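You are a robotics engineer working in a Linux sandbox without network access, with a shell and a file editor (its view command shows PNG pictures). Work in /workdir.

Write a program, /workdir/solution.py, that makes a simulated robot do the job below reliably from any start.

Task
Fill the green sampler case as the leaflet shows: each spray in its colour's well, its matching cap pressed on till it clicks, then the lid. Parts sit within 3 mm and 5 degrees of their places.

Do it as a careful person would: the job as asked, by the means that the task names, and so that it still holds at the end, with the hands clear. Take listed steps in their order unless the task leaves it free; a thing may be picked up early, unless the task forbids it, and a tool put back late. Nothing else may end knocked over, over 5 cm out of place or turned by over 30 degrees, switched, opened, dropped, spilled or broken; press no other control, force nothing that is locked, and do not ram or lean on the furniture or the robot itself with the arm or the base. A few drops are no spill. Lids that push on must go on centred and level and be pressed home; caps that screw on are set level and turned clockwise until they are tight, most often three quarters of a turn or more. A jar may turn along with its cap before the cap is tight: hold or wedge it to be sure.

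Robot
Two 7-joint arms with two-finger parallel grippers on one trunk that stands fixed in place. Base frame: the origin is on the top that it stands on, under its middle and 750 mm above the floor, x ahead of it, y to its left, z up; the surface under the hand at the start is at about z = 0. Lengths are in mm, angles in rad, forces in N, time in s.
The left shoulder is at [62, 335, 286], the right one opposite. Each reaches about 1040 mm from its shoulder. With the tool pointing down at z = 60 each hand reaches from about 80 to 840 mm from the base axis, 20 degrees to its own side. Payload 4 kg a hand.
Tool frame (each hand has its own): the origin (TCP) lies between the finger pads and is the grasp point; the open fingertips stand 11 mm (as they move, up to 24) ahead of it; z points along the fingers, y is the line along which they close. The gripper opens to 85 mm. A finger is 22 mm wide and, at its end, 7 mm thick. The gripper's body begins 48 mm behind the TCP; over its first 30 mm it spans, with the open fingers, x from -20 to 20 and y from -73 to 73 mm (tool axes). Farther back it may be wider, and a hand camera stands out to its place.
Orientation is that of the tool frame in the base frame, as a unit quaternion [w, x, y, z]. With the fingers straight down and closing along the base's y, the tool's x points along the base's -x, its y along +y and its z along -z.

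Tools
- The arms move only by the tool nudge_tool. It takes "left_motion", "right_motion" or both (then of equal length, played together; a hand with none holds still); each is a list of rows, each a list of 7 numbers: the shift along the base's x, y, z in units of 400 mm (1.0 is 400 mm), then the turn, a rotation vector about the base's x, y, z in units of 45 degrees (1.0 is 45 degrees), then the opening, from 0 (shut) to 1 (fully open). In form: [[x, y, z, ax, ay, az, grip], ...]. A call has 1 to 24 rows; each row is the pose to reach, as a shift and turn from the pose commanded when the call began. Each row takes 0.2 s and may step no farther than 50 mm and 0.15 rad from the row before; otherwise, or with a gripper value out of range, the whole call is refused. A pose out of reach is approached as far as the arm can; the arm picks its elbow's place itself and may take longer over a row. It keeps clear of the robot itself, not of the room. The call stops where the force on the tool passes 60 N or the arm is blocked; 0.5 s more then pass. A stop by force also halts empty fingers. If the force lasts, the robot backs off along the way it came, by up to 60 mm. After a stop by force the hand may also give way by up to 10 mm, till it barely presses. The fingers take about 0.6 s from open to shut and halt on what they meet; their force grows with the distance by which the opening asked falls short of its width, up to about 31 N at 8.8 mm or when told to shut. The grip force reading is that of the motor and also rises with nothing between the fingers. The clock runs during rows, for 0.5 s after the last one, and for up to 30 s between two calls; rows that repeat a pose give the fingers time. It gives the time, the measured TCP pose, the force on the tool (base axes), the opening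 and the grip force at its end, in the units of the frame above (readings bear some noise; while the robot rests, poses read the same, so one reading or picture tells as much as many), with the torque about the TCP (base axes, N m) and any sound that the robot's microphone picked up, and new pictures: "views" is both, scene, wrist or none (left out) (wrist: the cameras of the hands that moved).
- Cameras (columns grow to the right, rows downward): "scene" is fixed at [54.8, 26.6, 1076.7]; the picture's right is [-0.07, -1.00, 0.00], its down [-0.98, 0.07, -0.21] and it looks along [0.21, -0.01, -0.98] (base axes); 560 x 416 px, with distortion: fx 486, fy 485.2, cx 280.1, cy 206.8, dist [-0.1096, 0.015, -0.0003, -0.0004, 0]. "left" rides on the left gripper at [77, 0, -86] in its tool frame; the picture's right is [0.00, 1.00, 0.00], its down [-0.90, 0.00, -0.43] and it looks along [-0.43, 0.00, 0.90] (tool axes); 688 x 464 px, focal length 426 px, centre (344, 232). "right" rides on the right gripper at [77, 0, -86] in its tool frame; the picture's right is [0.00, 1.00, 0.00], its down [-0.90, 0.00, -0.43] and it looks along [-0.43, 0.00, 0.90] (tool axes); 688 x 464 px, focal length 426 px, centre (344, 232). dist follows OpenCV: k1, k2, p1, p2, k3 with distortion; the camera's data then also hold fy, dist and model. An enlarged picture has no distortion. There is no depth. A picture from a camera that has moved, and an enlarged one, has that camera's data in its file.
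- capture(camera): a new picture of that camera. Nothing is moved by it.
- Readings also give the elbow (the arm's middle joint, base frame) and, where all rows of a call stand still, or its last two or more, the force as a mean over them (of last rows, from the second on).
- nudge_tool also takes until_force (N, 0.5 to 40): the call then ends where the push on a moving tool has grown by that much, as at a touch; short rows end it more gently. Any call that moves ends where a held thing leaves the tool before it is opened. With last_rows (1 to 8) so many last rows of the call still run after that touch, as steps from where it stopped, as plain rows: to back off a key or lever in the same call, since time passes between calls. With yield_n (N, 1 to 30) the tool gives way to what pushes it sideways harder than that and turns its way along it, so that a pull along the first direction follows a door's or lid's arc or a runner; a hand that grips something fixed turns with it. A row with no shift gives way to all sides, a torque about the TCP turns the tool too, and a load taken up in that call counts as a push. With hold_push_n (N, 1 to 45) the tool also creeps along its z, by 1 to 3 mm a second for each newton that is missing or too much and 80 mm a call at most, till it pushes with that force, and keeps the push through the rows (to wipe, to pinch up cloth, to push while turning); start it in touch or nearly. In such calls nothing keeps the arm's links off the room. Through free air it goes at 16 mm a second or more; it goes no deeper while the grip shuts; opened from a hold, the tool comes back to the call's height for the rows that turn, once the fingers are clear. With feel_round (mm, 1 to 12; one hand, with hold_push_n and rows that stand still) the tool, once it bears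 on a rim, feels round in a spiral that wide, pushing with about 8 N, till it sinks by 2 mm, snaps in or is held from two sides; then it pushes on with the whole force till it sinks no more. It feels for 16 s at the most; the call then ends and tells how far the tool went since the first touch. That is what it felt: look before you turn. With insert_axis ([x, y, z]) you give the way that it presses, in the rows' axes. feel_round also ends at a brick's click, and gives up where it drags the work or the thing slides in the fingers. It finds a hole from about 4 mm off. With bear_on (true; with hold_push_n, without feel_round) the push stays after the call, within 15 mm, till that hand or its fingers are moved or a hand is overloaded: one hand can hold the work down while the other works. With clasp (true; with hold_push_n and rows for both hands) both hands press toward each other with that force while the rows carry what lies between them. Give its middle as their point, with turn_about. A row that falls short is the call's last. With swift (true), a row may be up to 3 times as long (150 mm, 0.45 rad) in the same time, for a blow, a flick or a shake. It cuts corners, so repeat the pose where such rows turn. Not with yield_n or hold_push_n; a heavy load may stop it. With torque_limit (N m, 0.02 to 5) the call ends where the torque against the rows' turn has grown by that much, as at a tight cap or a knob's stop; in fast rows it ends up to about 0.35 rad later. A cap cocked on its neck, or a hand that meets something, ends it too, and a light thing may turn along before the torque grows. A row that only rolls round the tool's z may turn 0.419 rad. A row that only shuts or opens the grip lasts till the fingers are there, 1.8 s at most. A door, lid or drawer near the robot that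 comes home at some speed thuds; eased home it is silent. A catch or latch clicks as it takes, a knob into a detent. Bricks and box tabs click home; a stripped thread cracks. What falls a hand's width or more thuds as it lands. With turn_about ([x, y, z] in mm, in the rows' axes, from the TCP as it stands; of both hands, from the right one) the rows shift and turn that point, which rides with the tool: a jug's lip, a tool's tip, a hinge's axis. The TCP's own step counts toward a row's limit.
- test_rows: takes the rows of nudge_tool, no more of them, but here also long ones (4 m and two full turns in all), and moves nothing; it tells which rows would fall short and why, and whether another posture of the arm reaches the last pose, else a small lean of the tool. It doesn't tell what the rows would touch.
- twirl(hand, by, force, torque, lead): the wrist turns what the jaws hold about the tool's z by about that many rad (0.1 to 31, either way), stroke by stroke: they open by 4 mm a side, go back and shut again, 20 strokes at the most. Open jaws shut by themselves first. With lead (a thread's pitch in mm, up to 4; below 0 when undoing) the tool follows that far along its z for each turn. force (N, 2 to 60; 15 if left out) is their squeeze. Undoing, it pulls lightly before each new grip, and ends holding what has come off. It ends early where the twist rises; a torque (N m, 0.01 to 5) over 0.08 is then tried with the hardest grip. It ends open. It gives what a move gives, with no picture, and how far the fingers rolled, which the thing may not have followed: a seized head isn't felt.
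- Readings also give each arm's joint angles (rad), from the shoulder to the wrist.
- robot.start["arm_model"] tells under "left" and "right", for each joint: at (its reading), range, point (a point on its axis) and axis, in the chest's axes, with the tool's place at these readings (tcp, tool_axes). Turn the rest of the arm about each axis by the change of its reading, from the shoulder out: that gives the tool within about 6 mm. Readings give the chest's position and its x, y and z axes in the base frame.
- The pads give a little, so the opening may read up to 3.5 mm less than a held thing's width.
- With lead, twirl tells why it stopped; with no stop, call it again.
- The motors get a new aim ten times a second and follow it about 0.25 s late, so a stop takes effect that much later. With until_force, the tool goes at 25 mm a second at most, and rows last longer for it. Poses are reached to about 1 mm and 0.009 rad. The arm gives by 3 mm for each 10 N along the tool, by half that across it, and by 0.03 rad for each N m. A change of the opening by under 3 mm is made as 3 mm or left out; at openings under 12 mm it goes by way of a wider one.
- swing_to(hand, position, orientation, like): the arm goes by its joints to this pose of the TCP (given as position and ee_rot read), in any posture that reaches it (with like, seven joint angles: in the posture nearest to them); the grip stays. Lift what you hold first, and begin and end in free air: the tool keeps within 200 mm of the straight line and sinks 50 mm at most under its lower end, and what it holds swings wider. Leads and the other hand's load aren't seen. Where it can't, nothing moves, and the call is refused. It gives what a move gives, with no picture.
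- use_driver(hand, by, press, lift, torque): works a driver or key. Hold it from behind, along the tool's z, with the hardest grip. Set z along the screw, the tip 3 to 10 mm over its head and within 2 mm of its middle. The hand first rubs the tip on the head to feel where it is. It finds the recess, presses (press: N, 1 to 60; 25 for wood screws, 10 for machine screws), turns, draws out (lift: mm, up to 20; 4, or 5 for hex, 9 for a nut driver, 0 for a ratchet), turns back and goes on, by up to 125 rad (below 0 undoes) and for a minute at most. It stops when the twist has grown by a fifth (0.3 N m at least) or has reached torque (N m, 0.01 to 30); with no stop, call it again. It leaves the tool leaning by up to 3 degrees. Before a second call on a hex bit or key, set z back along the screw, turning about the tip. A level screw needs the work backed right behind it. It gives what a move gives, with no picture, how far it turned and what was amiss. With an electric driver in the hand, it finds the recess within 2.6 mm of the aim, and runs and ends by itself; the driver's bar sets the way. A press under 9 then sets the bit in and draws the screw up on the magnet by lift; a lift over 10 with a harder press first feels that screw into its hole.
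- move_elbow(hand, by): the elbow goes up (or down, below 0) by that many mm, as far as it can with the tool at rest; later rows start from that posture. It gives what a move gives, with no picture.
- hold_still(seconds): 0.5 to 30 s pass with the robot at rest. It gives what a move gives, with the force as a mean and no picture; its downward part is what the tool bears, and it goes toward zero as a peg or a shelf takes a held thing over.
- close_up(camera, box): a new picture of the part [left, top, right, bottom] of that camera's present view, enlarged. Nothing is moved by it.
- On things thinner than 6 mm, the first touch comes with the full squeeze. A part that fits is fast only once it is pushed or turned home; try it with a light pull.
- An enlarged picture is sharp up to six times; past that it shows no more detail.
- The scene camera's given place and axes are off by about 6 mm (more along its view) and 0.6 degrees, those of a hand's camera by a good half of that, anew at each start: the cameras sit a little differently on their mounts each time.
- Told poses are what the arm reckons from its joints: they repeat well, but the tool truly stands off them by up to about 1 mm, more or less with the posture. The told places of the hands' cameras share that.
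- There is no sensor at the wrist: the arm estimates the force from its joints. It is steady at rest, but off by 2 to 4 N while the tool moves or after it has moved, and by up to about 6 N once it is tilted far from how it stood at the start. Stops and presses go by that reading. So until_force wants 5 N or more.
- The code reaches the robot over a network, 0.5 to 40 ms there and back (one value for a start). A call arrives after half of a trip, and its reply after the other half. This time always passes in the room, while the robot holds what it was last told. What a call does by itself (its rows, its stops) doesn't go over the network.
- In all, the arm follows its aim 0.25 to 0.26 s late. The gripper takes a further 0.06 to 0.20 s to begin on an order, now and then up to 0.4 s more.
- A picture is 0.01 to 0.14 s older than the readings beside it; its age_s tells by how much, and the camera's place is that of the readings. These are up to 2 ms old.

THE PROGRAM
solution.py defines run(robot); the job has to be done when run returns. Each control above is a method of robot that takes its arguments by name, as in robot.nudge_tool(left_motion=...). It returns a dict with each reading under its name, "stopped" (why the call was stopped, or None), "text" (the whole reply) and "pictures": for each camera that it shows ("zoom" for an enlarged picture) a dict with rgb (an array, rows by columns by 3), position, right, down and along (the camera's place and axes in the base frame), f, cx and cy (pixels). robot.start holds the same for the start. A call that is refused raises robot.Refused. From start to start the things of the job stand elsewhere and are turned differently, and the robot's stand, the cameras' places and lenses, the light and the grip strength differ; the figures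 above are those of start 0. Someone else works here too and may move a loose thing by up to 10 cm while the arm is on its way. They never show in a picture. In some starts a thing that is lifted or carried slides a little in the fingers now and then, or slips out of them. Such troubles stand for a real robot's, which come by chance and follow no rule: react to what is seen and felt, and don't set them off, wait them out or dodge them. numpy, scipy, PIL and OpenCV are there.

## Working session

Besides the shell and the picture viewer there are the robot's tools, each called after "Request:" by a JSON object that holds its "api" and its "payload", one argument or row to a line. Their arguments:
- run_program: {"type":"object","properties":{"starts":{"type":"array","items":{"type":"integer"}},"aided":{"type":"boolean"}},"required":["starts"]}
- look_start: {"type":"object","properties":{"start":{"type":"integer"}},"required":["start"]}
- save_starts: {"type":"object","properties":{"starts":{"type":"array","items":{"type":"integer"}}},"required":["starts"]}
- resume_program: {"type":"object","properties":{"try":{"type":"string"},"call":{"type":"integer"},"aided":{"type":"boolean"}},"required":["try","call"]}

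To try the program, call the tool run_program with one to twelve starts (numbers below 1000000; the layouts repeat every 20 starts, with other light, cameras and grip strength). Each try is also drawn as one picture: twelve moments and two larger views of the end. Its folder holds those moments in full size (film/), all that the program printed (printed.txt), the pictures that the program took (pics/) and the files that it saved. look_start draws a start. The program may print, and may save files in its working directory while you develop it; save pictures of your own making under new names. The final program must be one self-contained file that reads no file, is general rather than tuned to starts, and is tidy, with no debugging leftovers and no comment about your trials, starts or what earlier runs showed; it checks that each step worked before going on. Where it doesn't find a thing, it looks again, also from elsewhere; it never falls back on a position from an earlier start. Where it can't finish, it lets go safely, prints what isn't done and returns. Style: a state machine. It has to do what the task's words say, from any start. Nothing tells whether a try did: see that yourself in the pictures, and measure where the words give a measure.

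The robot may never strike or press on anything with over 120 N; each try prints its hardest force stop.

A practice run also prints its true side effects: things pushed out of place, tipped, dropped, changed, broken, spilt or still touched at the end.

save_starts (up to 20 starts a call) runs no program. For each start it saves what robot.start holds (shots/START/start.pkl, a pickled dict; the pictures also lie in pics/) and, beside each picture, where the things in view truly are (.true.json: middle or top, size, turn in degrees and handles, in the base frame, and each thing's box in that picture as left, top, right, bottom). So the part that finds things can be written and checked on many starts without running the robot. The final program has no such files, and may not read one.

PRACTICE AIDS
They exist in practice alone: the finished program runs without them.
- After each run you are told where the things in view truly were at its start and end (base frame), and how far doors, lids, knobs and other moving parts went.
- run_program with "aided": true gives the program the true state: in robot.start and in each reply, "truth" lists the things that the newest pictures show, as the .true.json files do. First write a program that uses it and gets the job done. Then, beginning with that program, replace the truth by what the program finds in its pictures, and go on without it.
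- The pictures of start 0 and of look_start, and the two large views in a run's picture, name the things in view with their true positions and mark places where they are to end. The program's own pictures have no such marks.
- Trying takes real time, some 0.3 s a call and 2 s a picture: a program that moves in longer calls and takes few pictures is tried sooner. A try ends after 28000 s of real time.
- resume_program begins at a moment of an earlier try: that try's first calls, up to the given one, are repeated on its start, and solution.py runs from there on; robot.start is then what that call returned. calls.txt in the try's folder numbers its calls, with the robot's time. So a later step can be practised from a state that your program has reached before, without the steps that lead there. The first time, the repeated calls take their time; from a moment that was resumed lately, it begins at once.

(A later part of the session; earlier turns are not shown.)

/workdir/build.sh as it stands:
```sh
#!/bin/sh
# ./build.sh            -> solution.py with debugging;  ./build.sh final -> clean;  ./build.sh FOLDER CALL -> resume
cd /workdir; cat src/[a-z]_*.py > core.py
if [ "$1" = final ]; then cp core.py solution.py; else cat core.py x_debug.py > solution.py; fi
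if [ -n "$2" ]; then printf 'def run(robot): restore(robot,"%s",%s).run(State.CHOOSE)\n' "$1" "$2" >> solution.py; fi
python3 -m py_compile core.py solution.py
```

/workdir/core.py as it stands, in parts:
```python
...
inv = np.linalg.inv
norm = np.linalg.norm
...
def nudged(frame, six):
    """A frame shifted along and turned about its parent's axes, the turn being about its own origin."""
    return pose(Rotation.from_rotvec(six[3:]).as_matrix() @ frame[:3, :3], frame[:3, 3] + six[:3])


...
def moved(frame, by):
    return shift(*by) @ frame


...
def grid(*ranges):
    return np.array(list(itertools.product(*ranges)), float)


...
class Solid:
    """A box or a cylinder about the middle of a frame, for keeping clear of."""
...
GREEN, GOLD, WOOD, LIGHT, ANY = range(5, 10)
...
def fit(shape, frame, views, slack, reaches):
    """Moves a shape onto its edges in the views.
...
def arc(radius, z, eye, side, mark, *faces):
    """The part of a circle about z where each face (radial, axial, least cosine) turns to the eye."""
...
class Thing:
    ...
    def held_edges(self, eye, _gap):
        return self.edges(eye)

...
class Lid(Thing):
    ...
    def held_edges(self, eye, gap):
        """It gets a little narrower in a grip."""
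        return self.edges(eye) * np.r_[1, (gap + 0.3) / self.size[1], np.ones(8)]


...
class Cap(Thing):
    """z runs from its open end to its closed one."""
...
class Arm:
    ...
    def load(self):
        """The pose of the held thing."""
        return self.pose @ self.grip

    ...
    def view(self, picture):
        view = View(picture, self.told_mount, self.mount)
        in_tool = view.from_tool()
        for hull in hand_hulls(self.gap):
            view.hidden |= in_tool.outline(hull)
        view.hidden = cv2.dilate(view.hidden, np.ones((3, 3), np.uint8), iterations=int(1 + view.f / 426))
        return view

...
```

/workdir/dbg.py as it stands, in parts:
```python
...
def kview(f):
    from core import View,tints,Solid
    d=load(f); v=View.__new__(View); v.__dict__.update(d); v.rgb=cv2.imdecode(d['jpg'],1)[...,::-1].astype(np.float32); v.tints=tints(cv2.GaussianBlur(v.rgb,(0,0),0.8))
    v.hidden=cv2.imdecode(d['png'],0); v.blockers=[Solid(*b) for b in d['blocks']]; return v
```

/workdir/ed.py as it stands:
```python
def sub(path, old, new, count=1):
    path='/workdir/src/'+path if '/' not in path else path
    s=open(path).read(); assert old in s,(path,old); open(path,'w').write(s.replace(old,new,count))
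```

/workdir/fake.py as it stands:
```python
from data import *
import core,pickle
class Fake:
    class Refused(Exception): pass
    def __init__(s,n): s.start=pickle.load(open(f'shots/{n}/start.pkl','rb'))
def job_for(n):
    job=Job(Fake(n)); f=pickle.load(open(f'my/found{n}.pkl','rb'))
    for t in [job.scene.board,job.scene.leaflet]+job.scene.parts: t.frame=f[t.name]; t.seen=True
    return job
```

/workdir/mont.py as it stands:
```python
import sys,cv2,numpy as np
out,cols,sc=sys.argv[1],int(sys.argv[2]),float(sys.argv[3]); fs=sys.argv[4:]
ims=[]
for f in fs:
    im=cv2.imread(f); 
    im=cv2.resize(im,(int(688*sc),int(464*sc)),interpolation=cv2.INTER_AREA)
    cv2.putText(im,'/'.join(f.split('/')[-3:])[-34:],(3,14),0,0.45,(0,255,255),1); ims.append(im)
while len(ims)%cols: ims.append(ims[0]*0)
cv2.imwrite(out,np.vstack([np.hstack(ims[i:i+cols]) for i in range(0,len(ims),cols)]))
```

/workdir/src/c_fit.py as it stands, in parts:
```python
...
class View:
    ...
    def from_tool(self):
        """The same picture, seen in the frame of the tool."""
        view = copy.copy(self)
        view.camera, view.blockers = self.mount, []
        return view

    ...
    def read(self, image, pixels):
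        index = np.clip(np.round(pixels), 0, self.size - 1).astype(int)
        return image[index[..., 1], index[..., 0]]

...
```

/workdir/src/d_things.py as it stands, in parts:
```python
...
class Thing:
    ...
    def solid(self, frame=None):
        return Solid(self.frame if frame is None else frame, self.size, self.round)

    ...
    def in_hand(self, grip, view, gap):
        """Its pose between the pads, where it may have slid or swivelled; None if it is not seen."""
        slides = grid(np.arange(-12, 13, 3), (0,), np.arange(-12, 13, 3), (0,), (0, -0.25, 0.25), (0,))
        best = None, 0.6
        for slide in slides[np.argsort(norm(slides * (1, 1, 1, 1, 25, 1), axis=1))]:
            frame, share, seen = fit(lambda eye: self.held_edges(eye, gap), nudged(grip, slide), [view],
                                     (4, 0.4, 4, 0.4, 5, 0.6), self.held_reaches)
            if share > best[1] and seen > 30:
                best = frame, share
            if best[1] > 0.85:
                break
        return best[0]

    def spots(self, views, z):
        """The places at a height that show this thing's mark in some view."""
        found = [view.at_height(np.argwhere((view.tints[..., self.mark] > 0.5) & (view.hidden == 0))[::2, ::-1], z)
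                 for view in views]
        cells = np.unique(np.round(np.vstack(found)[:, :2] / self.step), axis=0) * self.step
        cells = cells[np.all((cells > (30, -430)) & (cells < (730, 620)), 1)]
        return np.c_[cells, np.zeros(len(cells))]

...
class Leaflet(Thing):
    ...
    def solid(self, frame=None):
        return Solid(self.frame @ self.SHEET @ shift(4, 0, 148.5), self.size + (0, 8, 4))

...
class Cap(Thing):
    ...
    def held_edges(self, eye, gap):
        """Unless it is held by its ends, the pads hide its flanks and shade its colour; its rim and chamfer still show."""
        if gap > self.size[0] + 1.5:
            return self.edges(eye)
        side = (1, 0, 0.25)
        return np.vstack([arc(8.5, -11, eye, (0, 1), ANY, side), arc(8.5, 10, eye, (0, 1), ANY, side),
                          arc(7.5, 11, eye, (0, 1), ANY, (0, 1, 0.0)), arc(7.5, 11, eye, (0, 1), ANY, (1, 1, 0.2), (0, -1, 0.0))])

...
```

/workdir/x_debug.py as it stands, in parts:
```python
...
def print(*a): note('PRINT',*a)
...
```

Request:
{"api": "run_program", "payload": {
  "starts": [1,3,2,4],
  "aided": true
}}

```text
start 1: the program ran to its end; ended at 481 s after 242 calls; force stops 0; side effects: none; picture: runs/035_start1/film.png
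truly, at the start (base frame, mm): sampler case middle [327.0, 53.0, 25.0], turned 136.0 degrees; foam insert middle [323.0, 314.0, 32.0], turned -112.0 degrees; sampler lid middle [362.0, -226.0, 44.0], turned -90.0 degrees; yellow sample spray middle [222.0, 165.0, 44.0], turned -90.0 degrees; pink sample spray middle [223.0, 309.0, 44.0], turned -90.0 degrees; purple sample spray middle [222.0, 117.0, 44.0], turned -90.0 degrees; blue sample spray middle [223.0, 261.0, 44.0], turned -90.0 degrees; orange sample spray middle [222.0, 213.0, 44.0], turned -90.0 degrees; yellow spray cap middle [259.0, -172.0, 18.0], turned -153.0 degrees; pink spray cap middle [215.0, -320.0, 18.0], turned -19.0 degrees; purple spray cap middle [117.0, -125.0, 8.0], turned -145.0 degrees; blue spray cap middle [284.0, -344.0, 8.0], turned -93.0 degrees; orange spray cap middle [166.0, -224.0, 18.0], turned -152.0 degrees; sampler leaflet middle [561.0, 56.0, 133.0], turned -86.0 degrees; sampler kit board middle [280.0, 9.0, 11.0], turned -90.0 degrees
truly, at the end (base frame, mm): sampler case middle [325.0, 56.0, 25.0], turned 136.0 degrees; foam insert middle [324.0, 56.0, 35.0], turned 136.0 degrees; sampler lid middle [362.0, -226.0, 44.0], turned -90.0 degrees; yellow sample spray middle [370.0, 11.0, 67.0], turned 91.0 degrees; pink sample spray middle [347.0, 34.0, 67.0], turned 97.0 degrees; purple sample spray middle [324.0, 56.0, 67.0], turned -95.0 degrees; blue sample spray middle [223.0, 261.0, 44.0], turned -90.0 degrees; orange sample spray middle [222.0, 213.0, 44.0], turned -90.0 degrees; yellow spray cap middle [258.0, -170.0, 17.0], turned 118.0 degrees; pink spray cap middle [214.0, -322.0, 17.0], turned -111.0 degrees; purple spray cap middle [117.0, -125.0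, 8.0], turned -145.0 degrees; blue spray cap middle [284.0, -344.0, 8.0], turned -93.0 degrees; orange spray cap middle [167.0, -226.0, 17.0], turned -62.0 degrees

start 3: the program ran to its end; ended at 343 s after 180 calls; force stops 0; side effects: none; picture: runs/035_start3/film.png
truly, at the start (base frame, mm): sampler case middle [298.0, -45.0, 25.0], turned -134.0 degrees; foam insert middle [398.0, 310.0, 32.0], turned -67.0 degrees; sampler lid middle [364.0, -235.0, 44.0], turned -90.0 degrees; yellow sample spray middle [223.0, 156.0, 44.0], turned -90.0 degrees; pink sample spray middle [223.0, 300.0, 44.0], turned -90.0 degrees; purple sample spray middle [223.0, 108.0, 44.0], turned -90.0 degrees; blue sample spray middle [223.0, 252.0, 44.0], turned -90.0 degrees; orange sample spray middle [223.0, 204.0, 44.0], turned -90.0 degrees; pink spray cap middle [428.0, -292.0, 9.0], turned -79.0 degrees; orange spray cap middle [283.0, -212.0, 18.0], turned -60.0 degrees; sampler leaflet middle [572.0, -37.0, 133.0], turned -94.0 degrees; sampler kit board middle [281.0, 0.0, 11.0], turned -90.0 degrees
truly, at the end (base frame, mm): sampler case middle [296.0, -47.0, 25.0], turned -134.0 degrees; foam insert middle [296.0, -47.0, 35.0], turned -134.0 degrees; sampler lid middle [364.0, -235.0, 44.0], turned -90.0 degrees; yellow sample spray middle [341.0, -2.0, 67.0], turned 100.0 degrees; pink sample spray middle [319.0, -24.0, 67.0], turned -158.0 degrees; purple sample spray middle [296.0, -47.0, 67.0], turned 121.0 degrees; blue sample spray middle [274.0, -71.0, 67.0], turned 22.0 degrees; orange sample spray middle [251.0, -93.0, 67.0], turned 139.0 degrees; yellow spray cap middle [132.0, -182.0, 9.0], turned -61.0 degrees;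 pink spray cap middle [428.0, -292.0, 9.0], turned -79.0 degrees; purple spray cap middle [228.0, -282.0, 18.0], turned -167.0 degrees; blue spray cap middle [148.0, -364.0, 9.0], turned 62.0 degrees; orange spray cap middle [281.0, -213.0, 18.0], turned -151.0 degrees

start 2: the program ran to its end; ended at 860 s after 454 calls; force stops 0; side effects: none; picture: runs/035_start2/film.png
truly, at the start (base frame, mm): sampler case middle [365.0, 25.0, 25.0], turned 28.0 degrees; foam insert middle [486.0, 332.0, 30.0], turned 23.0 degrees; sampler lid middle [381.0, -199.0, 44.0], turned 95.0 degrees; yellow sample spray middle [275.0, 199.0, 44.0], turned -90.0 degrees; pink sample spray middle [275.0, 343.0, 44.0], turned -90.0 degrees; purple sample spray middle [275.0, 151.0, 44.0], turned -90.0 degrees; blue sample spray middle [275.0, 295.0, 44.0], turned -90.0 degrees; orange sample spray middle [275.0, 247.0, 44.0], turned -90.0 degrees; yellow spray cap middle [290.0, -250.0, 18.0], turned -98.0 degrees; pink spray cap middle [362.0, -72.0, 18.0], turned 134.0 degrees; purple spray cap middle [187.0, -185.0, 9.0], turned -159.0 degrees; blue spray cap middle [228.0, -136.0, 18.0], turned -94.0 degrees; orange spray cap middle [262.0, -310.0, 9.0], turned -158.0 degrees; sampler leaflet middle [606.0, 20.0, 133.0], turned -87.0 degrees; sampler kit board middle [333.0, 43.0, 11.0], turned -90.0 degrees
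truly, at the end (base frame, mm): sampler case middle [371.0, 32.0, 25.0], turned 28.0 degrees; foam insert middle [371.0, 32.0, 35.0], turned 28.0 degrees; sampler lid middle [371.0, 33.0, 76.0], turned -152.0 degrees; yellow sample spray middle [315.0, 3.0, 67.0], turned -75.0 degrees; pink sample spray middle [343.0, 18.0, 67.0], turned -83.0 degrees; purple sample spray middle [371.0, 33.0, 67.0], turned -43.0 degrees; blue sample spray middle [400.0, 48.0, 67.0], turned -77.0 degrees; orange sample spray middle [429.0, 62.0, 67.0], turned -42.0 degrees; yellow spray cap middle [315.0, 3.0, 95.0], turned -114.0 degrees; pink spray cap middle [343.0, 18.0, 95.0], turned 12.0 degrees; purple spray cap middle [371.0, 33.0, 95.0], turned 47.0 degrees; blue spray cap middle [400.0, 48.0, 95.0], turned 42.0 degrees; orange spray cap middle [429.0, 62.0, 95.0], turned 43.0 degrees

start 4: the program ran to its end; ended at 615 s after 306 calls; force stops 0; side effects: none; picture: runs/035_start4/film.png
truly, at the start (base frame, mm): sampler case middle [280.0, 39.0, 25.0], turned -44.0 degrees; foam insert middle [388.0, 359.0, 32.0], turned -102.0 degrees; sampler lid middle [388.0, -180.0, 44.0], turned -91.0 degrees; yellow sample spray middle [258.0, 214.0, 44.0], turned -91.0 degrees; pink sample spray middle [262.0, 358.0, 44.0], turned -91.0 degrees; purple sample spray middle [257.0, 166.0, 44.0], turned -91.0 degrees; blue sample spray middle [260.0, 310.0, 44.0], turned -91.0 degrees; orange sample spray middle [259.0, 262.0, 44.0], turned -91.0 degrees; yellow spray cap middle [196.0, -208.0, 18.0], turned 175.0 degrees; pink spray cap middle [185.0, -264.0, 18.0], turned -62.0 degrees; purple spray cap middle [303.0, -75.0, 18.0], turned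 -6.0 degrees; blue spray cap middle [292.0, -269.0, 18.0], turned -25.0 degrees; orange spray cap middle [243.0, -309.0, 9.0], turned -8.0 degrees; sampler leaflet middle [608.0, 41.0, 133.0], turned -95.0 degrees; sampler kit board middle [311.0, 57.0, 11.0], turned -91.0 degrees
truly, at the end (base frame, mm): sampler case middle [300.0, 35.0, 25.0], turned -30.0 degrees; foam insert middle [301.0, 35.0, 35.0], turned 150.0 degrees; sampler lid middle [388.0, -180.0, 44.0], turned -91.0 degrees; yellow sample spray middle [355.0, 2.0, 67.0], turned -75.0 degrees; pink sample spray middle [328.0, 18.0, 67.0], turned 74.0 degrees; purple sample spray middle [300.0, 34.0, 67.0], turned 75.0 degrees; blue sample spray middle [272.0, 51.0, 67.0], turned 105.0 degrees; orange sample spray middle [245.0, 67.0, 67.0], turned -135.0 degrees; yellow spray cap middle [355.0, 2.0, 95.0], turned -8.0 degrees; pink spray cap middle [328.0, 18.0, 95.0], turned -129.0 degrees; purple spray cap middle [364.0, 125.0, 17.0], turned 150.0 degrees; blue spray cap middle [291.0, -271.0, 17.0], turned -115.0 degrees; orange spray cap middle [243.0, -309.0, 9.0], turned -8.0 degrees
```

```bash
cd /workdir; cat > s.sh <<'E'
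#!/bin/sh
# summary of runs
for d in runs/$1_*; do echo "== $d"; grep -E "PRINT|STOP|real|UNSEEN|NOT FOUND|NOGRIP|heard (thud|cr)|SET_DOWN|SEARCH" $d/log.txt | cut -c1-${2:-130}; grep -A12 Traceback $d/printed.txt 2>/dev/null | tail -6; done
E
chmod +x s.sh; ./s.sh 035
```

```text
== runs/035_start1
230   UNSEEN purple spray 0.00 [-0.4 -0.2  6.7 -0.9 -1.8 -0.2] err [-9.1  8.  -1.4] k027
230 PRINT Trouble: the purple spray is not in its place.
232 SEARCH purple spray #118
304 PRINT Trouble: the purple spray is not to be found.
306 SEARCH purple spray #156
386 PRINT Trouble: the purple spray is not to be found.
388 SEARCH purple spray #198
477 PRINT Trouble: the purple spray is not to be found.
477 real time 625.17
481 PRINT Not in place: purple spray, blue spray, orange spray, yellow cap, pink cap, purple cap, blue cap, orange cap, lid.
== runs/035_start2
338 SET_DOWN yellow cap #177
366 PRINT Trouble: the left arm finds no free way.
368 PRINT Trouble: the left arm finds no free way.
388 PRINT Trouble: the yellow cap did not go home.
442 SET_DOWN pink cap #240
562 SET_DOWN purple cap #302
725 SET_DOWN orange cap #389
855 real time 1353.65
860 PRINT The sampler case is filled and closed.
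== runs/035_start3
328 PRINT Trouble: the yellow cap can't be looked at.
330 PRINT Trouble: the yellow cap can't be looked at.
332 PRINT Trouble: the yellow cap can't be looked at.
334 PRINT Trouble: the yellow cap can't be looked at.
336 PRINT Trouble: the yellow cap can't be looked at.
338 PRINT Trouble: the yellow cap can't be looked at.
338 real time 519.80
343 PRINT Not in place: yellow cap, pink cap, purple cap, blue cap, orange cap, lid.
== runs/035_start4
523 SET_DOWN purple cap #258
525 PRINT Trouble: swing_to was refused: it found no way there; nothing moved.
526 SET_DOWN purple cap #260
528 PRINT Trouble: swing_to was refused: it found no way there; nothing moved.
529 SET_DOWN purple cap #262
592 PRINT Trouble: the purple cap did not go home.
592 real time 895.47
592 SET_DOWN purple cap #295
609   UNSEEN purple cap 0.48 [ 0.3 -0.2  0.1  0.  -0.   0.4] err [-3.7 -5.2  0.6] k070
615 PRINT Not in place: purple cap, blue cap, orange cap, lid.
```

```bash
cd /workdir && grep -A16 "PICK purple spray" runs/035_start1/log.txt | cut -c1-150; grep -A200 "PICK purple cap" runs/035_start4/log.txt | cut -c1-150 | head -50; python3 mont.py my/m.png 3 0.7 runs/035_start1/k02[2-7]*.jpg
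```

```text
188 PICK purple spray #92
188   plan right lean 0 0.90  cpu 2
198   see purple spray 1.10 [-0.3 -0.8 -0.1  0.5  0.3 -0.1] err [ 0.2 -0.1 -0.4] k021
202   see purple spray 1.38 [ 0.2  0.3 -0.1  0.3  0.2 -0.1] err [ 0.4  0.2 -0.5] k022
206   grip 0.99 130 [-0.1 -0.   0.5  0.7  0.   0. ] 15.60 err [ 0.2  0.1 -0.8] k023
206 PLACE purple spray #102
209   see insert 1.36 [0.3 0.5 0.6 0.  0.1 0. ] err [-0.3 -0.3 -0.4] k024
213   grip 0.98 129 [ 0.1 -0.  -0.1 -0.1 -0.  -0. ] 15.60 err [ 0.6 -0.3 -1.1] k025
220   felt 7 h -1.36
220   seat True [ 0.1 -0.4 -1.4  0.2  0.1 -0.1] [0.  0.7 2. ]
220   grip 0.70 70 [-11.9   0.    6.3  -0.6 -21.7  -0.4] 15.60 err [-8.7  8.2 -7.1] k026
230 VERIFY purple spray #115
230   UNSEEN purple spray 0.00 [-0.4 -0.2  6.7 -0.9 -1.8 -0.2] err [-9.1  8.  -1.4] k027
230 PRINT Trouble: the purple spray is not in its place.
230 RECOVER purple spray #116
232 SEARCH purple spray #118
232   seek purple spray False 0.00 [315.3  64.2  58.9] err [-8.7  8.2 -8.1] k028
498 PICK purple cap #246
498   plan left lean 58 1.68 rest [320.  120.   17.5] [ 1. -0.  0.] cpu 1
513   see purple cap 1.73 [-0.7  0.   0.1  0.   0.1 -0.1] err [-0.9 -0.6 -0. ] k059
518   see purple cap 1.49 [ 0.2 -0.2  0.1  0.   0.1  0. ] err [-0.7 -0.8  0.1] k060
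523   grip 1.00 61 [-0.4 -0.   0.4 -0.  -2.1  0. ] 16.40 err [-0.2  0.1 -0.6] k061
523 SET_DOWN purple cap #258
525 PRINT Trouble: swing_to was refused: it found no way there; nothing moved.
525 RECOVER purple cap #259
526 SET_DOWN purple cap #260
528 PRINT Trouble: swing_to was refused: it found no way there; nothing moved.
528 RECOVER purple cap #261
529 SET_DOWN purple cap #262
547   see purple cap 1.73 [ 1.   2.2 -0.4 -0.   0.   0. ] err [-2.  -1.8  0.1] k062
547 INSPECT purple cap #269
557   see purple cap 1.37 [ 0.4  0.3 -0.4 -0.2  0.1 -0. ] err [-1.6 -1.4 -0.3] k063
557   bore 1.00 [ 0.5  0.9 -0. ]
557 PICK purple cap #274
557   plan left lean 42 2.21  cpu 0
561   see purple cap 1.55 [-0.1 -0.1 -0.   0.  -0.   0.1] err [-1.6 -1.4 -0.4] k064
566   see purple cap 1.33 [-0.1 -0.5 -0.3 -0.   0.  -0.3] err [-1.8 -1.9 -0.7] k065
571   grip 0.86 86 [-0.2  0.   0.  -0.1  5.   0.2] 16.40 err [-0.8 -1.5 -1. ] k066
571 PLACE purple cap #283
580   see purple spray 1.64 [-0.2 -0.8 -0.1 -0.6  1.4 -0. ] err [-1.  -0.5 -0.7] k067 k068
583   grip 0.93 86 [-0.1  0.5  0.1  0.1 -0.4 -0.2] 16.40 err [-1.1 -1.9 -1.5] k069
592   seat False [ 0.7 -0.8  6.3 -0.5  0.1 -0. ] [-0.7  2.2  0.9]
592 PRINT Trouble: the purple cap did not go home.
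592 GIVE_UP purple cap #295
592 real time 895.47
592 SET_DOWN purple cap #295
609   UNSEEN purple cap 0.48 [ 0.3 -0.2  0.1  0.  -0.   0.4] err [-3.7 -5.2  0.6] k070
615 PRINT Not in place: purple cap, blue cap, orange cap, lid.
```

View /workdir/my/m.png

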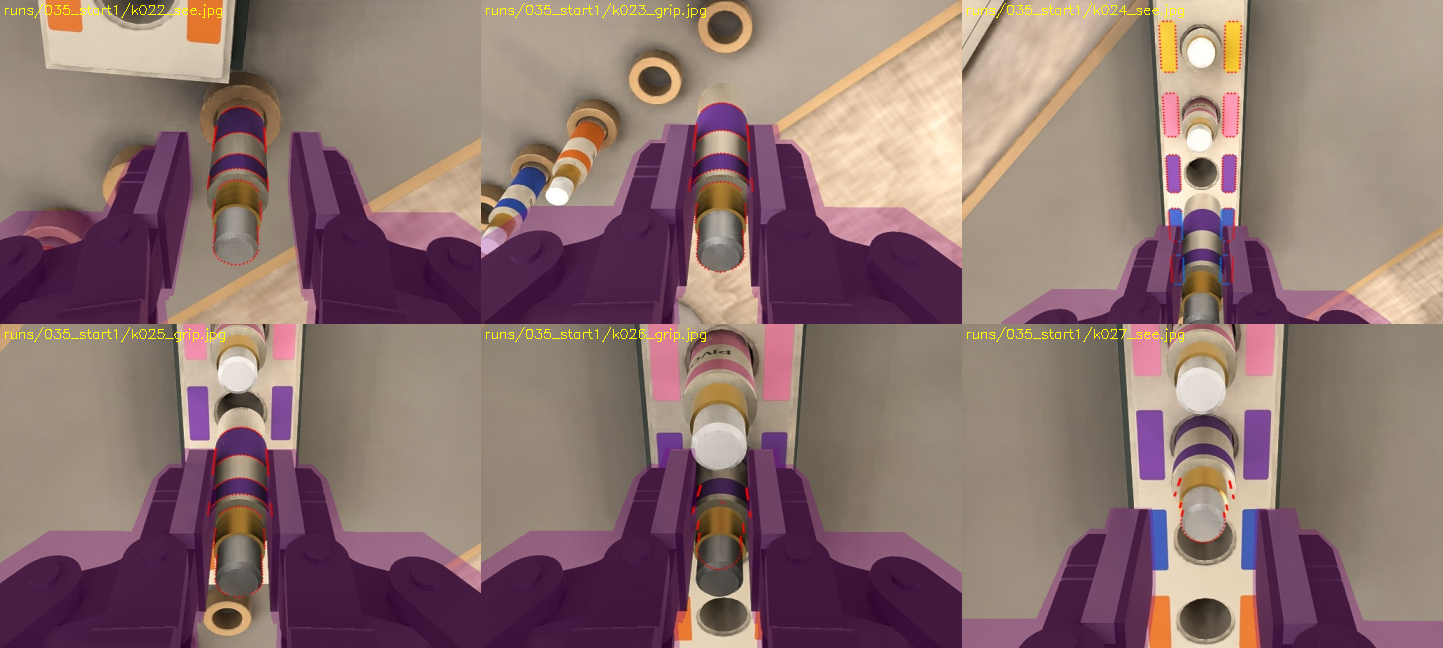

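```bash
cd /workdir && sed -n 257,263p runs/035_start4/calls.txt | cut -c1-420; grep -E "see (case|insert)|seat" runs/035_start4/log.txt | cut -c1-120; grep -E "cap" runs/035_start2/log.txt | grep -E "PICK|PLACE" | wc -l;  grep -A70 "SET_DOWN yellow cap" runs/035_start2/log.txt | cut -c1-130 | head -24; ls runs/035_start2/travel*; python3 - <<'E'
import pickle,numpy as np
np.set_printoptions(precision=2,suppress=True)
s=pickle.load(open('/workdir/runs/035_start4/snaps.pkl','rb'))
for k in (258,260): print({a:b for a,b in s[k]['readings'].items() if a.startswith('left_') and ('pos' in a or 'joint' in a or 'rot' in a)})
E
```

```text
257 522.7 s nudge_tool
258 522.7 s close_up
259 525.2 s nudge_tool
260 526.3 s nudge_tool
261 527.7 s nudge_tool
262 528.8 s nudge_tool
263 535.8 s nudge_tool
63   see insert 1.40 [-0.6  0.7 -0.3  0.3  1.2 -0.1] err [-0.7 -0.4 -0.5] k000
67   see insert 1.38 [ 0.4  0.1  0.3  0.1 -0.   0. ] err [-0.3 -0.4 -0.2] k001
77   see case 1.36 [ 0.8 -0.2 -0.2 -0.  -0.  -0.2] err [-0.5 -0.1 -0.7] k003
90   seat True [ 2.2 -0.   0.3  0.1  0.  -0. ] [-0.7  0.  -0.7]
93   see insert 1.41 [-0.5 -0.2 -0.4  0.1  0.  -0.1] err [-0.6 -0.7 -0.7] k006
126   see insert 1.40 [ 0.1  0.6  0.6  0.2 -0.2  0.2] err [-0.5 -0.1 -0.1] k010
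138   seat True [-0.5 -0.3 -1.5  0.3 -0.1 -0.3] [ 1.1 -0.1 -1. ]
179   see insert 1.29 [-0.4 -0.1 -1.  -0.3 -0.  -0.2] err [-1.  -0.2 -1.2] k017
193   seat True [-0.2  0.5 -1.2 -0.2  0.3 -0.1] [-1.7  1.5  1.6]
227   see insert 1.37 [-1.  -0.1  0.5 -0.2  0.  -0.2] err [-1.  -0.3 -0.7] k024
239   seat True [-0.1 -0.5 -1.3  0.5 -0.1  0.1] [-0.4  0.9  1.1]
278   see insert 1.28 [-1.2  0.3  0.1 -0.2 -0.   0.1] err [-1.2  0.  -0.6] k031
290   seat True [-0.7  0.8 -0.7 -0.1 -0.8 -0.1] [-0.8  0.5  0.8]
335   see insert 1.25 [-0.3 -0.7  0.6 -0.4 -0.3  0.7] err [-0.4 -0.7  0. ] k038
346   seat True [ 0.5 -0.1 -1.6 -0.3  0.3 -0.1] [ 0.7 -1.6 -1. ]
414   seat True [-0.2  0.9 -0.3  0.4  0.3  0. ] [ 1.4 -0.2  8.6]
484   seat True [0.  1.  0.4 0.4 0.6 0.1] [ 0.3  0.5 10.6]
592   seat False [ 0.7 -0.8  6.3 -0.5  0.1 -0. ] [-0.7  2.2  0.9]
17
338 SET_DOWN yellow cap #177
342   grip 1.00 39 [-0.1  0.   0.1 -0.  -0.1  0. ] 16.80 err [ 0.4  1.1 -1.8] k046
351   see yellow cap 1.49 [-0.4 -0.9 -0.2  0.  -0.  -0. ] err [-0.4  1.1 -0.7] k047
351 PICK yellow cap #184
351   plan left lean 42 0.50  cpu 1
356   see yellow cap 1.56 [-0.4  0.3  0.1  0.  -0.   0. ] err [-0.8  1.4 -0.6] k048
362   see yellow cap 1.28 [-0.3 -0.1 -0.2  0.  -0.  -0.1] err [-1.1  1.3 -0.7] k049
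366   grip 0.97 88 [-0.3 -0.5  1.6 -0.1  4.9  0.2] 16.50 err [-1.4 -0.4 -1.7] k050
366 PLACE yellow cap #193
366 PRINT Trouble: the left arm finds no free way.
366 RECOVER yellow cap #193
368   grip 0.98 89 [ 0.3  0.5 -1.2 -0.2 -4.3  0.4] 16.50 err [-1.2  0.4 -0.7] k051
368 PLACE yellow cap #195
368 PRINT Trouble: the left arm finds no free way.
368 RECOVER yellow cap #195
369   grip 0.96 89 [-0.3 -0.5  1.2  0.   4.3 -0.1] 16.50 err [-1.5 -0.4 -1.7] k052
369 PLACE yellow cap #197
376   see yellow spray 1.60 [ 2.2  1.4  1.1  0.9 -0.2  0. ] err [ 0.2  2.  -0.4] k053 k054
380   grip 0.93 86 [ 0.1 -0.2 -0.  -0.   0.2  0.1] 16.50 err [ 1.   1.3 -1.7] k055
388   seat False [-0.6  0.9  6.4 -0.2 -0.  -0. ] [ 0.2 -1.1  0.9]
388 PRINT Trouble: the yellow cap did not go home.
388 RECOVER yellow cap #208
389   grip 0.90 83 [ 0.1 -0.1 -0.1 -0.   0.2  0.1] 16.50 err [ 1.3  0.6 -1.2] k056
389 PLACE yellow cap #210
runs/035_start2/travel366.pkl
runs/035_start2/travel367.pkl
{'left_position': [289.0, -76.5, 128.9], 'left_ee_rot': [0.016, 0.96, -0.052, 0.274], 'left_joint angles': [1.117, 0.572, -0.393, 1.986, 1.129, 0.852, -2.215]}
{'left_position': [312.0, 6.6, 180.1], 'left_ee_rot': [0.016, 0.96, -0.052, 0.274], 'left_joint angles': [0.929, 0.333, -0.442, 2.161, 1.054, 0.784, -2.046]}
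```

```bash
cd /workdir && python3 mont.py my/m.png 3 0.75 runs/035_start2/k05[015]*.jpg runs/035_start4/k06[679]*.jpg; grep -E "grip|seat" runs/035_start2/log.txt | sed -n '24,70p' | cut -c1-100
```

```text
296   grip 0.74 153 [ 0.2  0.2 -0.4 -0.2 -0.3  0.1] 15.70 err [-0.4  0.  -0.1] k040
338   grip 1.00 40 [-0.5  0.  -0.1  0.  -0.2 -0.1] 16.80 err [-0.3  0.6 -1. ] k045
342   grip 1.00 39 [-0.1  0.   0.1 -0.  -0.1  0. ] 16.80 err [ 0.4  1.1 -1.8] k046
366   grip 0.97 88 [-0.3 -0.5  1.6 -0.1  4.9  0.2] 16.50 err [-1.4 -0.4 -1.7] k050
368   grip 0.98 89 [ 0.3  0.5 -1.2 -0.2 -4.3  0.4] 16.50 err [-1.2  0.4 -0.7] k051
369   grip 0.96 89 [-0.3 -0.5  1.2  0.   4.3 -0.1] 16.50 err [-1.5 -0.4 -1.7] k052
380   grip 0.93 86 [ 0.1 -0.2 -0.  -0.   0.2  0.1] 16.50 err [ 1.   1.3 -1.7] k055
388   seat False [-0.6  0.9  6.4 -0.2 -0.  -0. ] [ 0.2 -1.1  0.9]
389   grip 0.90 83 [ 0.1 -0.1 -0.1 -0.   0.2  0.1] 16.50 err [ 1.3  0.6 -1.2] k056
397   grip 1.00 90 [ 0.   0.8 -1.   0.1 -4.9 -0.3] 16.50 err [ 0.2  0.3 -0.5] k059
409   seat True [ 0.3  1.7 -0.7  0.4  0.9  0.6] [-0.8  0.6  7. ]
442   grip 1.00 36 [-0.4  0.  -0.2  0.  -0.   0.1] 16.50 err [-0.4  0.3  0. ] k064
449   grip 1.00 36 [-0.2 -0.   0.3  0.  -0.1  0. ] 16.50 err [-0.5 -0.1 -0. ] k065
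487   grip 0.99 88 [-0.2 -0.   0.6 -0.1 -0.1  0.1] 16.50 err [-0.6  0.4  0.2] k069
503   grip 1.00 90 [-0.1 -0.   0.1  0.  -0.4 -0. ] 16.50 err [-0.6 -0.3 -1.2] k072
515   seat True [ 0.1 -0.7  0.  -0.5  0.3 -0.2] [-0.6 -1.4  8.9]
562   grip 0.85 54 [-0.1  0.1  0.1  0.1 -0.  -0.2] 22.00 err [ 0.4 -0.1 -0.8] k077
579   grip 1.00 54 [-0.5  0.   0.7 -0.   0.   0. ] 22.00 err [ 0.4  0.5 -2.1] k078
604   grip 0.98 95 [ 0.2  0.   0.1 -0.2 -0.   0.3] 16.80 err [-0.7 -0.2 -0.6] k082
616   grip 1.00 96 [-0.1 -0.  -0.   0.  -0.3 -0. ] 16.80 err [-0.5 -0.3 -0.8] k085
628   seat True [ 0.4 -1.1  0.  -0.2  0.1  0.1] [-1.4 -2.5  5.8]
660   grip 0.99 94 [ 0.4  0.   0.  -0.2  0.3  0.4] 16.50 err [-0.1 -0.6  0. ] k090
680   grip 1.00 93 [ 0.1 -0.  -0.1  0.  -0.3 -0.1] 16.50 err [-0.4  0.3 -1.3] k093
692   seat True [ 0.3 -1.5 -0.1 -0.2  0.2 -0.1] [ 1.4 -1.5  6.7]
725   grip 0.90 50 [ 0.3  0.  -0.8 -0.1 -0.1  0.5] 22.00 err [-0.9  1.  -0.2] k098
730   grip 1.00 50 [-0.1 -0.   0.1  0.  -0.  -0.2] 22.00 err [-1.1  0.  -0.8] k099
768   grip 1.00 90 [-0.3  0.   0.6 -0.2 -0.2  0.3] 16.50 err [-1.1  0.  -0.9] k103
781   grip 1.00 90 [-0.   0.  -0.  -0.  -0.4  0. ] 16.50 err [-0.2  0.2 -0.7] k106
793   seat True [-0.  -2.2 -0.5 -0.6  1.2 -0.2] [-0.4 -0.6  9.3]
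826   grip 0.98 305 [ 0.1 -0.1  0.7 -0.2  0.2  0. ] 49.30 err [ 0.3 -0.3 -1.9] k110
840   grip 1.00 307 [ 0.1  0.1  0.1 -0.1  0.2 -0. ] 49.30 err [-0.  -0.1 -1.6] k113
852   seat True [-2.7 -4.4 -1.4 -0.1 -0.  -0.1] [-0.6 -0.5  1.3]
852   grip 1.00 306 [ 0.   0.1 -0.1 -0.1  0.1  0. ] 49.30 err [ 0.4 -0.  -1.5] k114
```

View /workdir/my/m.png

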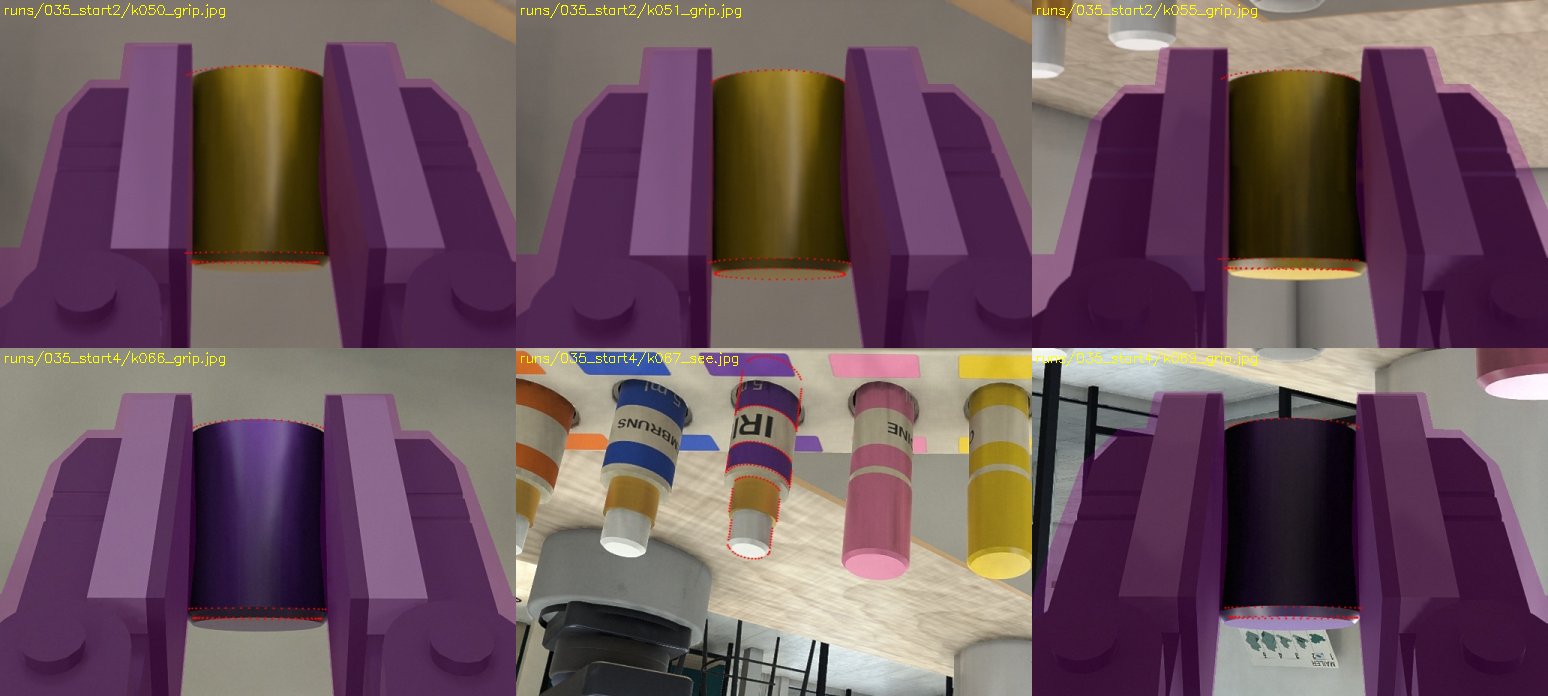

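```bash
cd /workdir && cat t_hand.py; cat t_trav.py | head -30; ls runs | tr '\n' ' '
```

```text
from core import *
import dbg,glob,sys
cap=Cap(0)
def shape(eye):
    return np.vstack([flanks(8.5,-10.5,9.5,eye,ANY), arc(8.5,-11,eye,(0,1),ANY,(1,0,0.25)), arc(8.5,10,eye,(0,1),ANY,(1,0,0.25)), arc(7.5,11,eye,(0,1),ANY,(0,1,0.0)), arc(7.5,11,eye,(0,1),ANY,(1,1,0.2),(0,-1,0.0))])
def shape2(eye):
    e=shape(eye); return e[len(flanks(8.5,-10.5,9.5,eye,ANY)):]
ims=[]
for f in sorted(glob.glob('runs/02[3-6]_start0/k*_grip.pkl')):
    v=dbg.kview(f); F=v.frame
    out=[]
    for sh in (shape,shape2):
      best=None
      for st in ([0,0,0,0,0,0],):
        g,s,n=fit(sh,nudged(F,np.array(st,float)),[v],(3,.4,3,.4,3,.6),(1.5,1,.6,.4,.3))
      out.append((g,s,n)); 
    print(f[5:],*[(np.round(difference(F,g)*(1,1,1,57,57,57),1),round(s,2),n) for g,s,n in out])
    ims.append(dbg.draw(v,[(shape2,out[1][0],(0,255,0))],1,0.6)[:,150:540])
dbg.tile([cv2.resize(i,None,fx=.8,fy=.8) for i in ims],6,'my/m.png')
from fake import *
import sys
d=pickle.load(open(sys.argv[1],'rb')); job=job_for(0); job.link.readings.update(d['readings']); a=job.arms[d['name']=='right']; a.aim=d['aim']
a.held={t.name:t for t in job.scene.parts}.get(d['held']); a.grip=d['grip']; S=[Solid(*s) for s in d['solids']]; T=d['target']; m=a.model
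print('joints',a.joints,'spare',m.spare(a.joints),'aim',a.aim[:3,3],a.aim[:3,2],'target',T[:3,3],T[:3,2])
o,c=m.solutions(a.aim); i=np.argmin(norm(o-a.joints,axis=1)); print('nearest',o[i],c[i],i%56,'best',m.posture(T,a.joints))
print('trace',m.trace(a.joints,between(a.aim,T)) is not None,'clear',clearance(a.balls(),[a.aim,T],S),'links',[(i,round(x)) for i,s in enumerate(S) if (x:=clearance(m.link_balls(a.joints),np.eye(4),[s])[0])<50],len(S))
print('exits',[e[0][:3,3] for e in a.lifts(a.aim,a.joints,S)],'entries',[e[0][:3,3] for e in a.lifts(T,m.posture(T,a.joints)[0],S)])
002_start0 003_start0 004_start0 005_start0 005_start1 005_start5 005_start8 006_start0 007_start0 008_start0 009_start0 009_start1 009_start2 009_start3 010_start10 010_start11 010_start4 010_start5 010_start6 010_start7 010_start8 010_start9 011_start12 011_start13 011_start14 011_start15 011_start16 011_start17 011_start18 011_start19 012_start0 013_start0 014_start0 015_start0 016_start0 017_start0 018_start0 019_start0 020_start0 021_start0 022_start0 023_start0 024_start0 025_start0 026_start0 027_start0 028_start0 029_start0 030_start0 031_start0 032_start5 033_start1 034_start1 034_start3 035_start1 035_start2 035_start3 035_start4 
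```

```bash
cd /workdir && cat > t_hand.py <<'E'
from core import *
import dbg,glob,sys,re
np.set_printoptions(precision=1,suppress=True,linewidth=200)
cap=Cap(0); side=(1,0,.25)
def near(eye): return np.vstack([arc(8.5,-11,eye,(0,1),ANY,side), arc(8.5,10,eye,(0,1),ANY,side), arc(7.5,11,eye,(0,1),ANY,(1,1,0.2),(1,0,0.25))])
full=lambda e: cap.held_edges(e,17)
files=[]
for d in sorted(glob.glob('runs/035*')):
    cur=''
    for l in open(d+'/log.txt'):
        if 'PICK' in l: cur=l
        if ' grip ' in l and 'cap' in cur and ' 22.00 ' not in l: files.append(glob.glob(f'{d}/{l.split()[-1]}*.pkl')[0])
K=np.array((1,1,1,57.3,57.3,57.3))
def lean(g): return np.degrees(np.arctan2(g[0,2],-g[2,2]))
for f in files:
    v=dbg.kview(f); F=v.frame; out=[]
    for p in (-6,-3,0,3,6):
        st=nudged(F,np.array([0,-F[1,3],0,0,p/57.3,0]))
        g,s,n=fit(near,st,[v],(4,.4,4,.4,8,.6),(1.5,1,.6,.4,.3))
        out.append(f'{lean(g):5.1f}/{s:.2f}')
    print(f[9:21],f'{lean(F):5.1f}',*out,f'y {g[1,3]:.1f}')
E
python3 t_hand.py
```

```text
start2/k045_ -89.8 -85.2/0.77 -85.4/0.77 -89.9/1.00 -90.0/1.00 -90.1/1.00 y -0.0
start2/k046_ -89.7 -84.8/0.70 -85.0/0.74 -89.7/1.00 -89.8/1.00 -89.9/1.00 y 0.0
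start2/k050_ -46.9 -42.7/0.98 -42.7/0.98 -42.7/0.98 -42.7/0.98 -48.6/0.92 y -0.3
start2/k051_ -42.6 -42.7/1.00 -42.7/1.00 -42.7/1.00 -42.7/1.00 -56.2/0.58 y -0.2
start2/k052_ -47.0 -42.6/1.00 -42.6/1.00 -42.6/1.00 -42.6/1.00 -56.2/0.67 y -0.1
start2/k055_ -47.2 -42.3/1.00 -42.3/1.00 -42.3/1.00 -42.3/1.00 -40.5/0.80 y -0.3
start2/k056_ -47.3 -42.3/1.00 -42.3/1.00 -42.3/1.00 -42.3/1.00 -40.5/0.80 y -0.3
start2/k059_ -42.4 -42.5/1.00 -42.5/1.00 -42.5/1.00 -42.5/1.00 -42.5/1.00 y -0.0
start2/k064_ -110.0 -101.5/0.72 -110.0/1.00 -110.0/1.00 -110.0/1.00 -110.0/1.00 y 0.0
start2/k065_ -109.9 -101.2/0.75 -109.8/1.00 -109.8/1.00 -109.9/1.00 -109.9/1.00 y -0.0
start2/k069_ -41.9 -42.1/0.95 -42.1/0.95 -42.1/0.95 -42.1/0.95 -39.7/0.83 y -0.3
start2/k072_ -41.6 -41.9/1.00 -41.9/1.00 -41.9/1.00 -41.9/1.00 -39.8/0.93 y -0.3
start2/k082_ -35.0 -35.1/0.95 -35.1/0.95 -35.1/0.95 -35.1/0.95 -31.3/0.68 y -0.4
start2/k085_ -34.7 -34.7/1.00 -34.7/1.00 -34.7/1.00 -34.7/1.00 -30.8/0.72 y -0.4
start2/k090_ -35.3 -35.4/0.98 -35.4/0.98 -35.4/0.98 -35.4/0.98 -31.6/0.68 y -0.4
start2/k093_ -35.0 -35.2/1.00 -35.2/1.00 -35.2/1.00 -35.3/1.00 -31.0/0.72 y -0.5
start2/k103_ -41.8 -41.8/1.00 -41.8/1.00 -41.8/1.00 -41.8/1.00 -39.7/0.83 y -0.3
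start2/k106_ -41.5 -42.0/1.00 -42.0/1.00 -42.0/1.00 -40.3/0.88 -40.3/0.88 y -0.2
start4/k045_ -42.2 -42.2/1.00 -42.2/1.00 -42.2/1.00 -42.2/1.00 -40.3/0.83 y -0.1
start4/k048_ -42.1 -42.1/1.00 -42.1/1.00 -42.1/1.00 -40.1/0.83 -40.1/0.83 y -0.1
start4/k053_ -52.0 -52.0/0.97 -52.0/0.97 -52.0/0.97 -52.0/0.97 -52.0/0.97 y 0.0
start4/k056_ -51.9 -51.9/1.00 -51.9/1.00 -51.9/1.00 -51.9/1.00 -51.9/1.00 y 0.0
start4/k061_ -55.9 -55.9/1.00 -55.9/1.00 -55.9/1.00 -55.9/1.00 -55.4/0.68 y -0.0
start4/k066_ -47.0 -41.2/1.00 -41.2/1.00 -41.2/1.00 -41.2/1.00 -54.3/0.53 y -0.2
start4/k069_ -46.5 -41.0/1.00 -41.0/1.00 -41.0/1.00 -41.0/1.00 -41.0/1.00 y 0.0
```

```bash
cd /workdir && python3 - <<'E'
from ed import sub
sub('d_things.py','''        return np.vstack([arc(8.5, -11, eye, (0, 1), ANY, side), arc(8.5, 10, eye, (0, 1), ANY, side),
                          arc(7.5, 11, eye, (0, 1), ANY, (0, 1, 0.0)), arc(7.5, 11, eye, (0, 1), ANY, (1, 1, 0.2), (0, -1, 0.0))])''','''        return np.vstack([arc(radius, z, eye, (0, 1), ANY, side, *faces)
                          for radius, z, *faces in ((8.5, -11), (8.5, 10), (7.5, 11, (1, 1, 0.2)))])''')
s=open('src/d_things.py').read()
a=s.index('        slides = grid('); b=s.index('    def spots(')
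s=s[:a]+'''        slides = grid(np.arange(-12, 13, 3), (0,), np.arange(-12, 13, 3), (0,), (0, -0.12, 0.12, -0.25, 0.25), (0,))
        sizes = norm(slides * (1, 1, 1, 1, 25, 1), axis=1)
        centred, best = moved(grip, -grip[1, 3] * Y), (None, 0.6)
        for tried, i in enumerate(np.argsort(sizes)):
            frame, share, seen = fit(lambda eye: self.held_edges(eye, gap), nudged(centred, slides[i]), [view],
                                     (4, 0.3, 4, 0.4, 6, 0.6), self.held_reaches)
            if share - sizes[i] / 100 > best[1] and seen > 25:
                best = frame, share - sizes[i] / 100
            if best[1] > max(0.95 - tried / 100, 0.75):
                break
        return best[0]

'''+s[b:]
open('src/d_things.py','w').write(s)
sub('c_fit.py','''        view.camera, view.blockers = self.mount, []
''','''        view.camera = self.mount
        view.blockers = [Solid(inv(self.tool) @ solid.frame, 2 * solid.half, solid.round) for solid in self.blockers]
''')
E
./build.sh; python3 t_trav.py runs/035_start2/travel366.pkl
```

```text
joints [-0.288  1.005 -0.97   1.827  0.052  1.072  2.011] spare [2.51633 0.94411 1.83433 0.62373 2.75233 0.82004 0.79333] aim [288.7  85.  126.4] [-0.64652824 -0.37354146 -0.66518269] target [267.97920616  38.03353724 164.56596032] [ 0.64544039  0.34147857 -0.68322696]
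nearest [-0.28909389  0.98181912 -0.98091304  1.84558989  0.03166409  1.06636736
  2.00466681] 0.5061454830783556 42 best (array([ 1.25317178,  0.61399514, -0.42222493,  1.97967263,  0.92273509,
        1.34386716,  0.40225177]), np.float64(0.2587655277120357))
trace True clear [16.5549647  -1.03321912] links [] 36
exits [array([288.7,  85. , 166.4]), array([288.7,  85. , 226.4]), array([288.7,  85. , 306.4]), array([321.59932019, 144.45660275, 199.76584437]), array([354.49864038, 203.91320551, 273.13168874])] entries []
```

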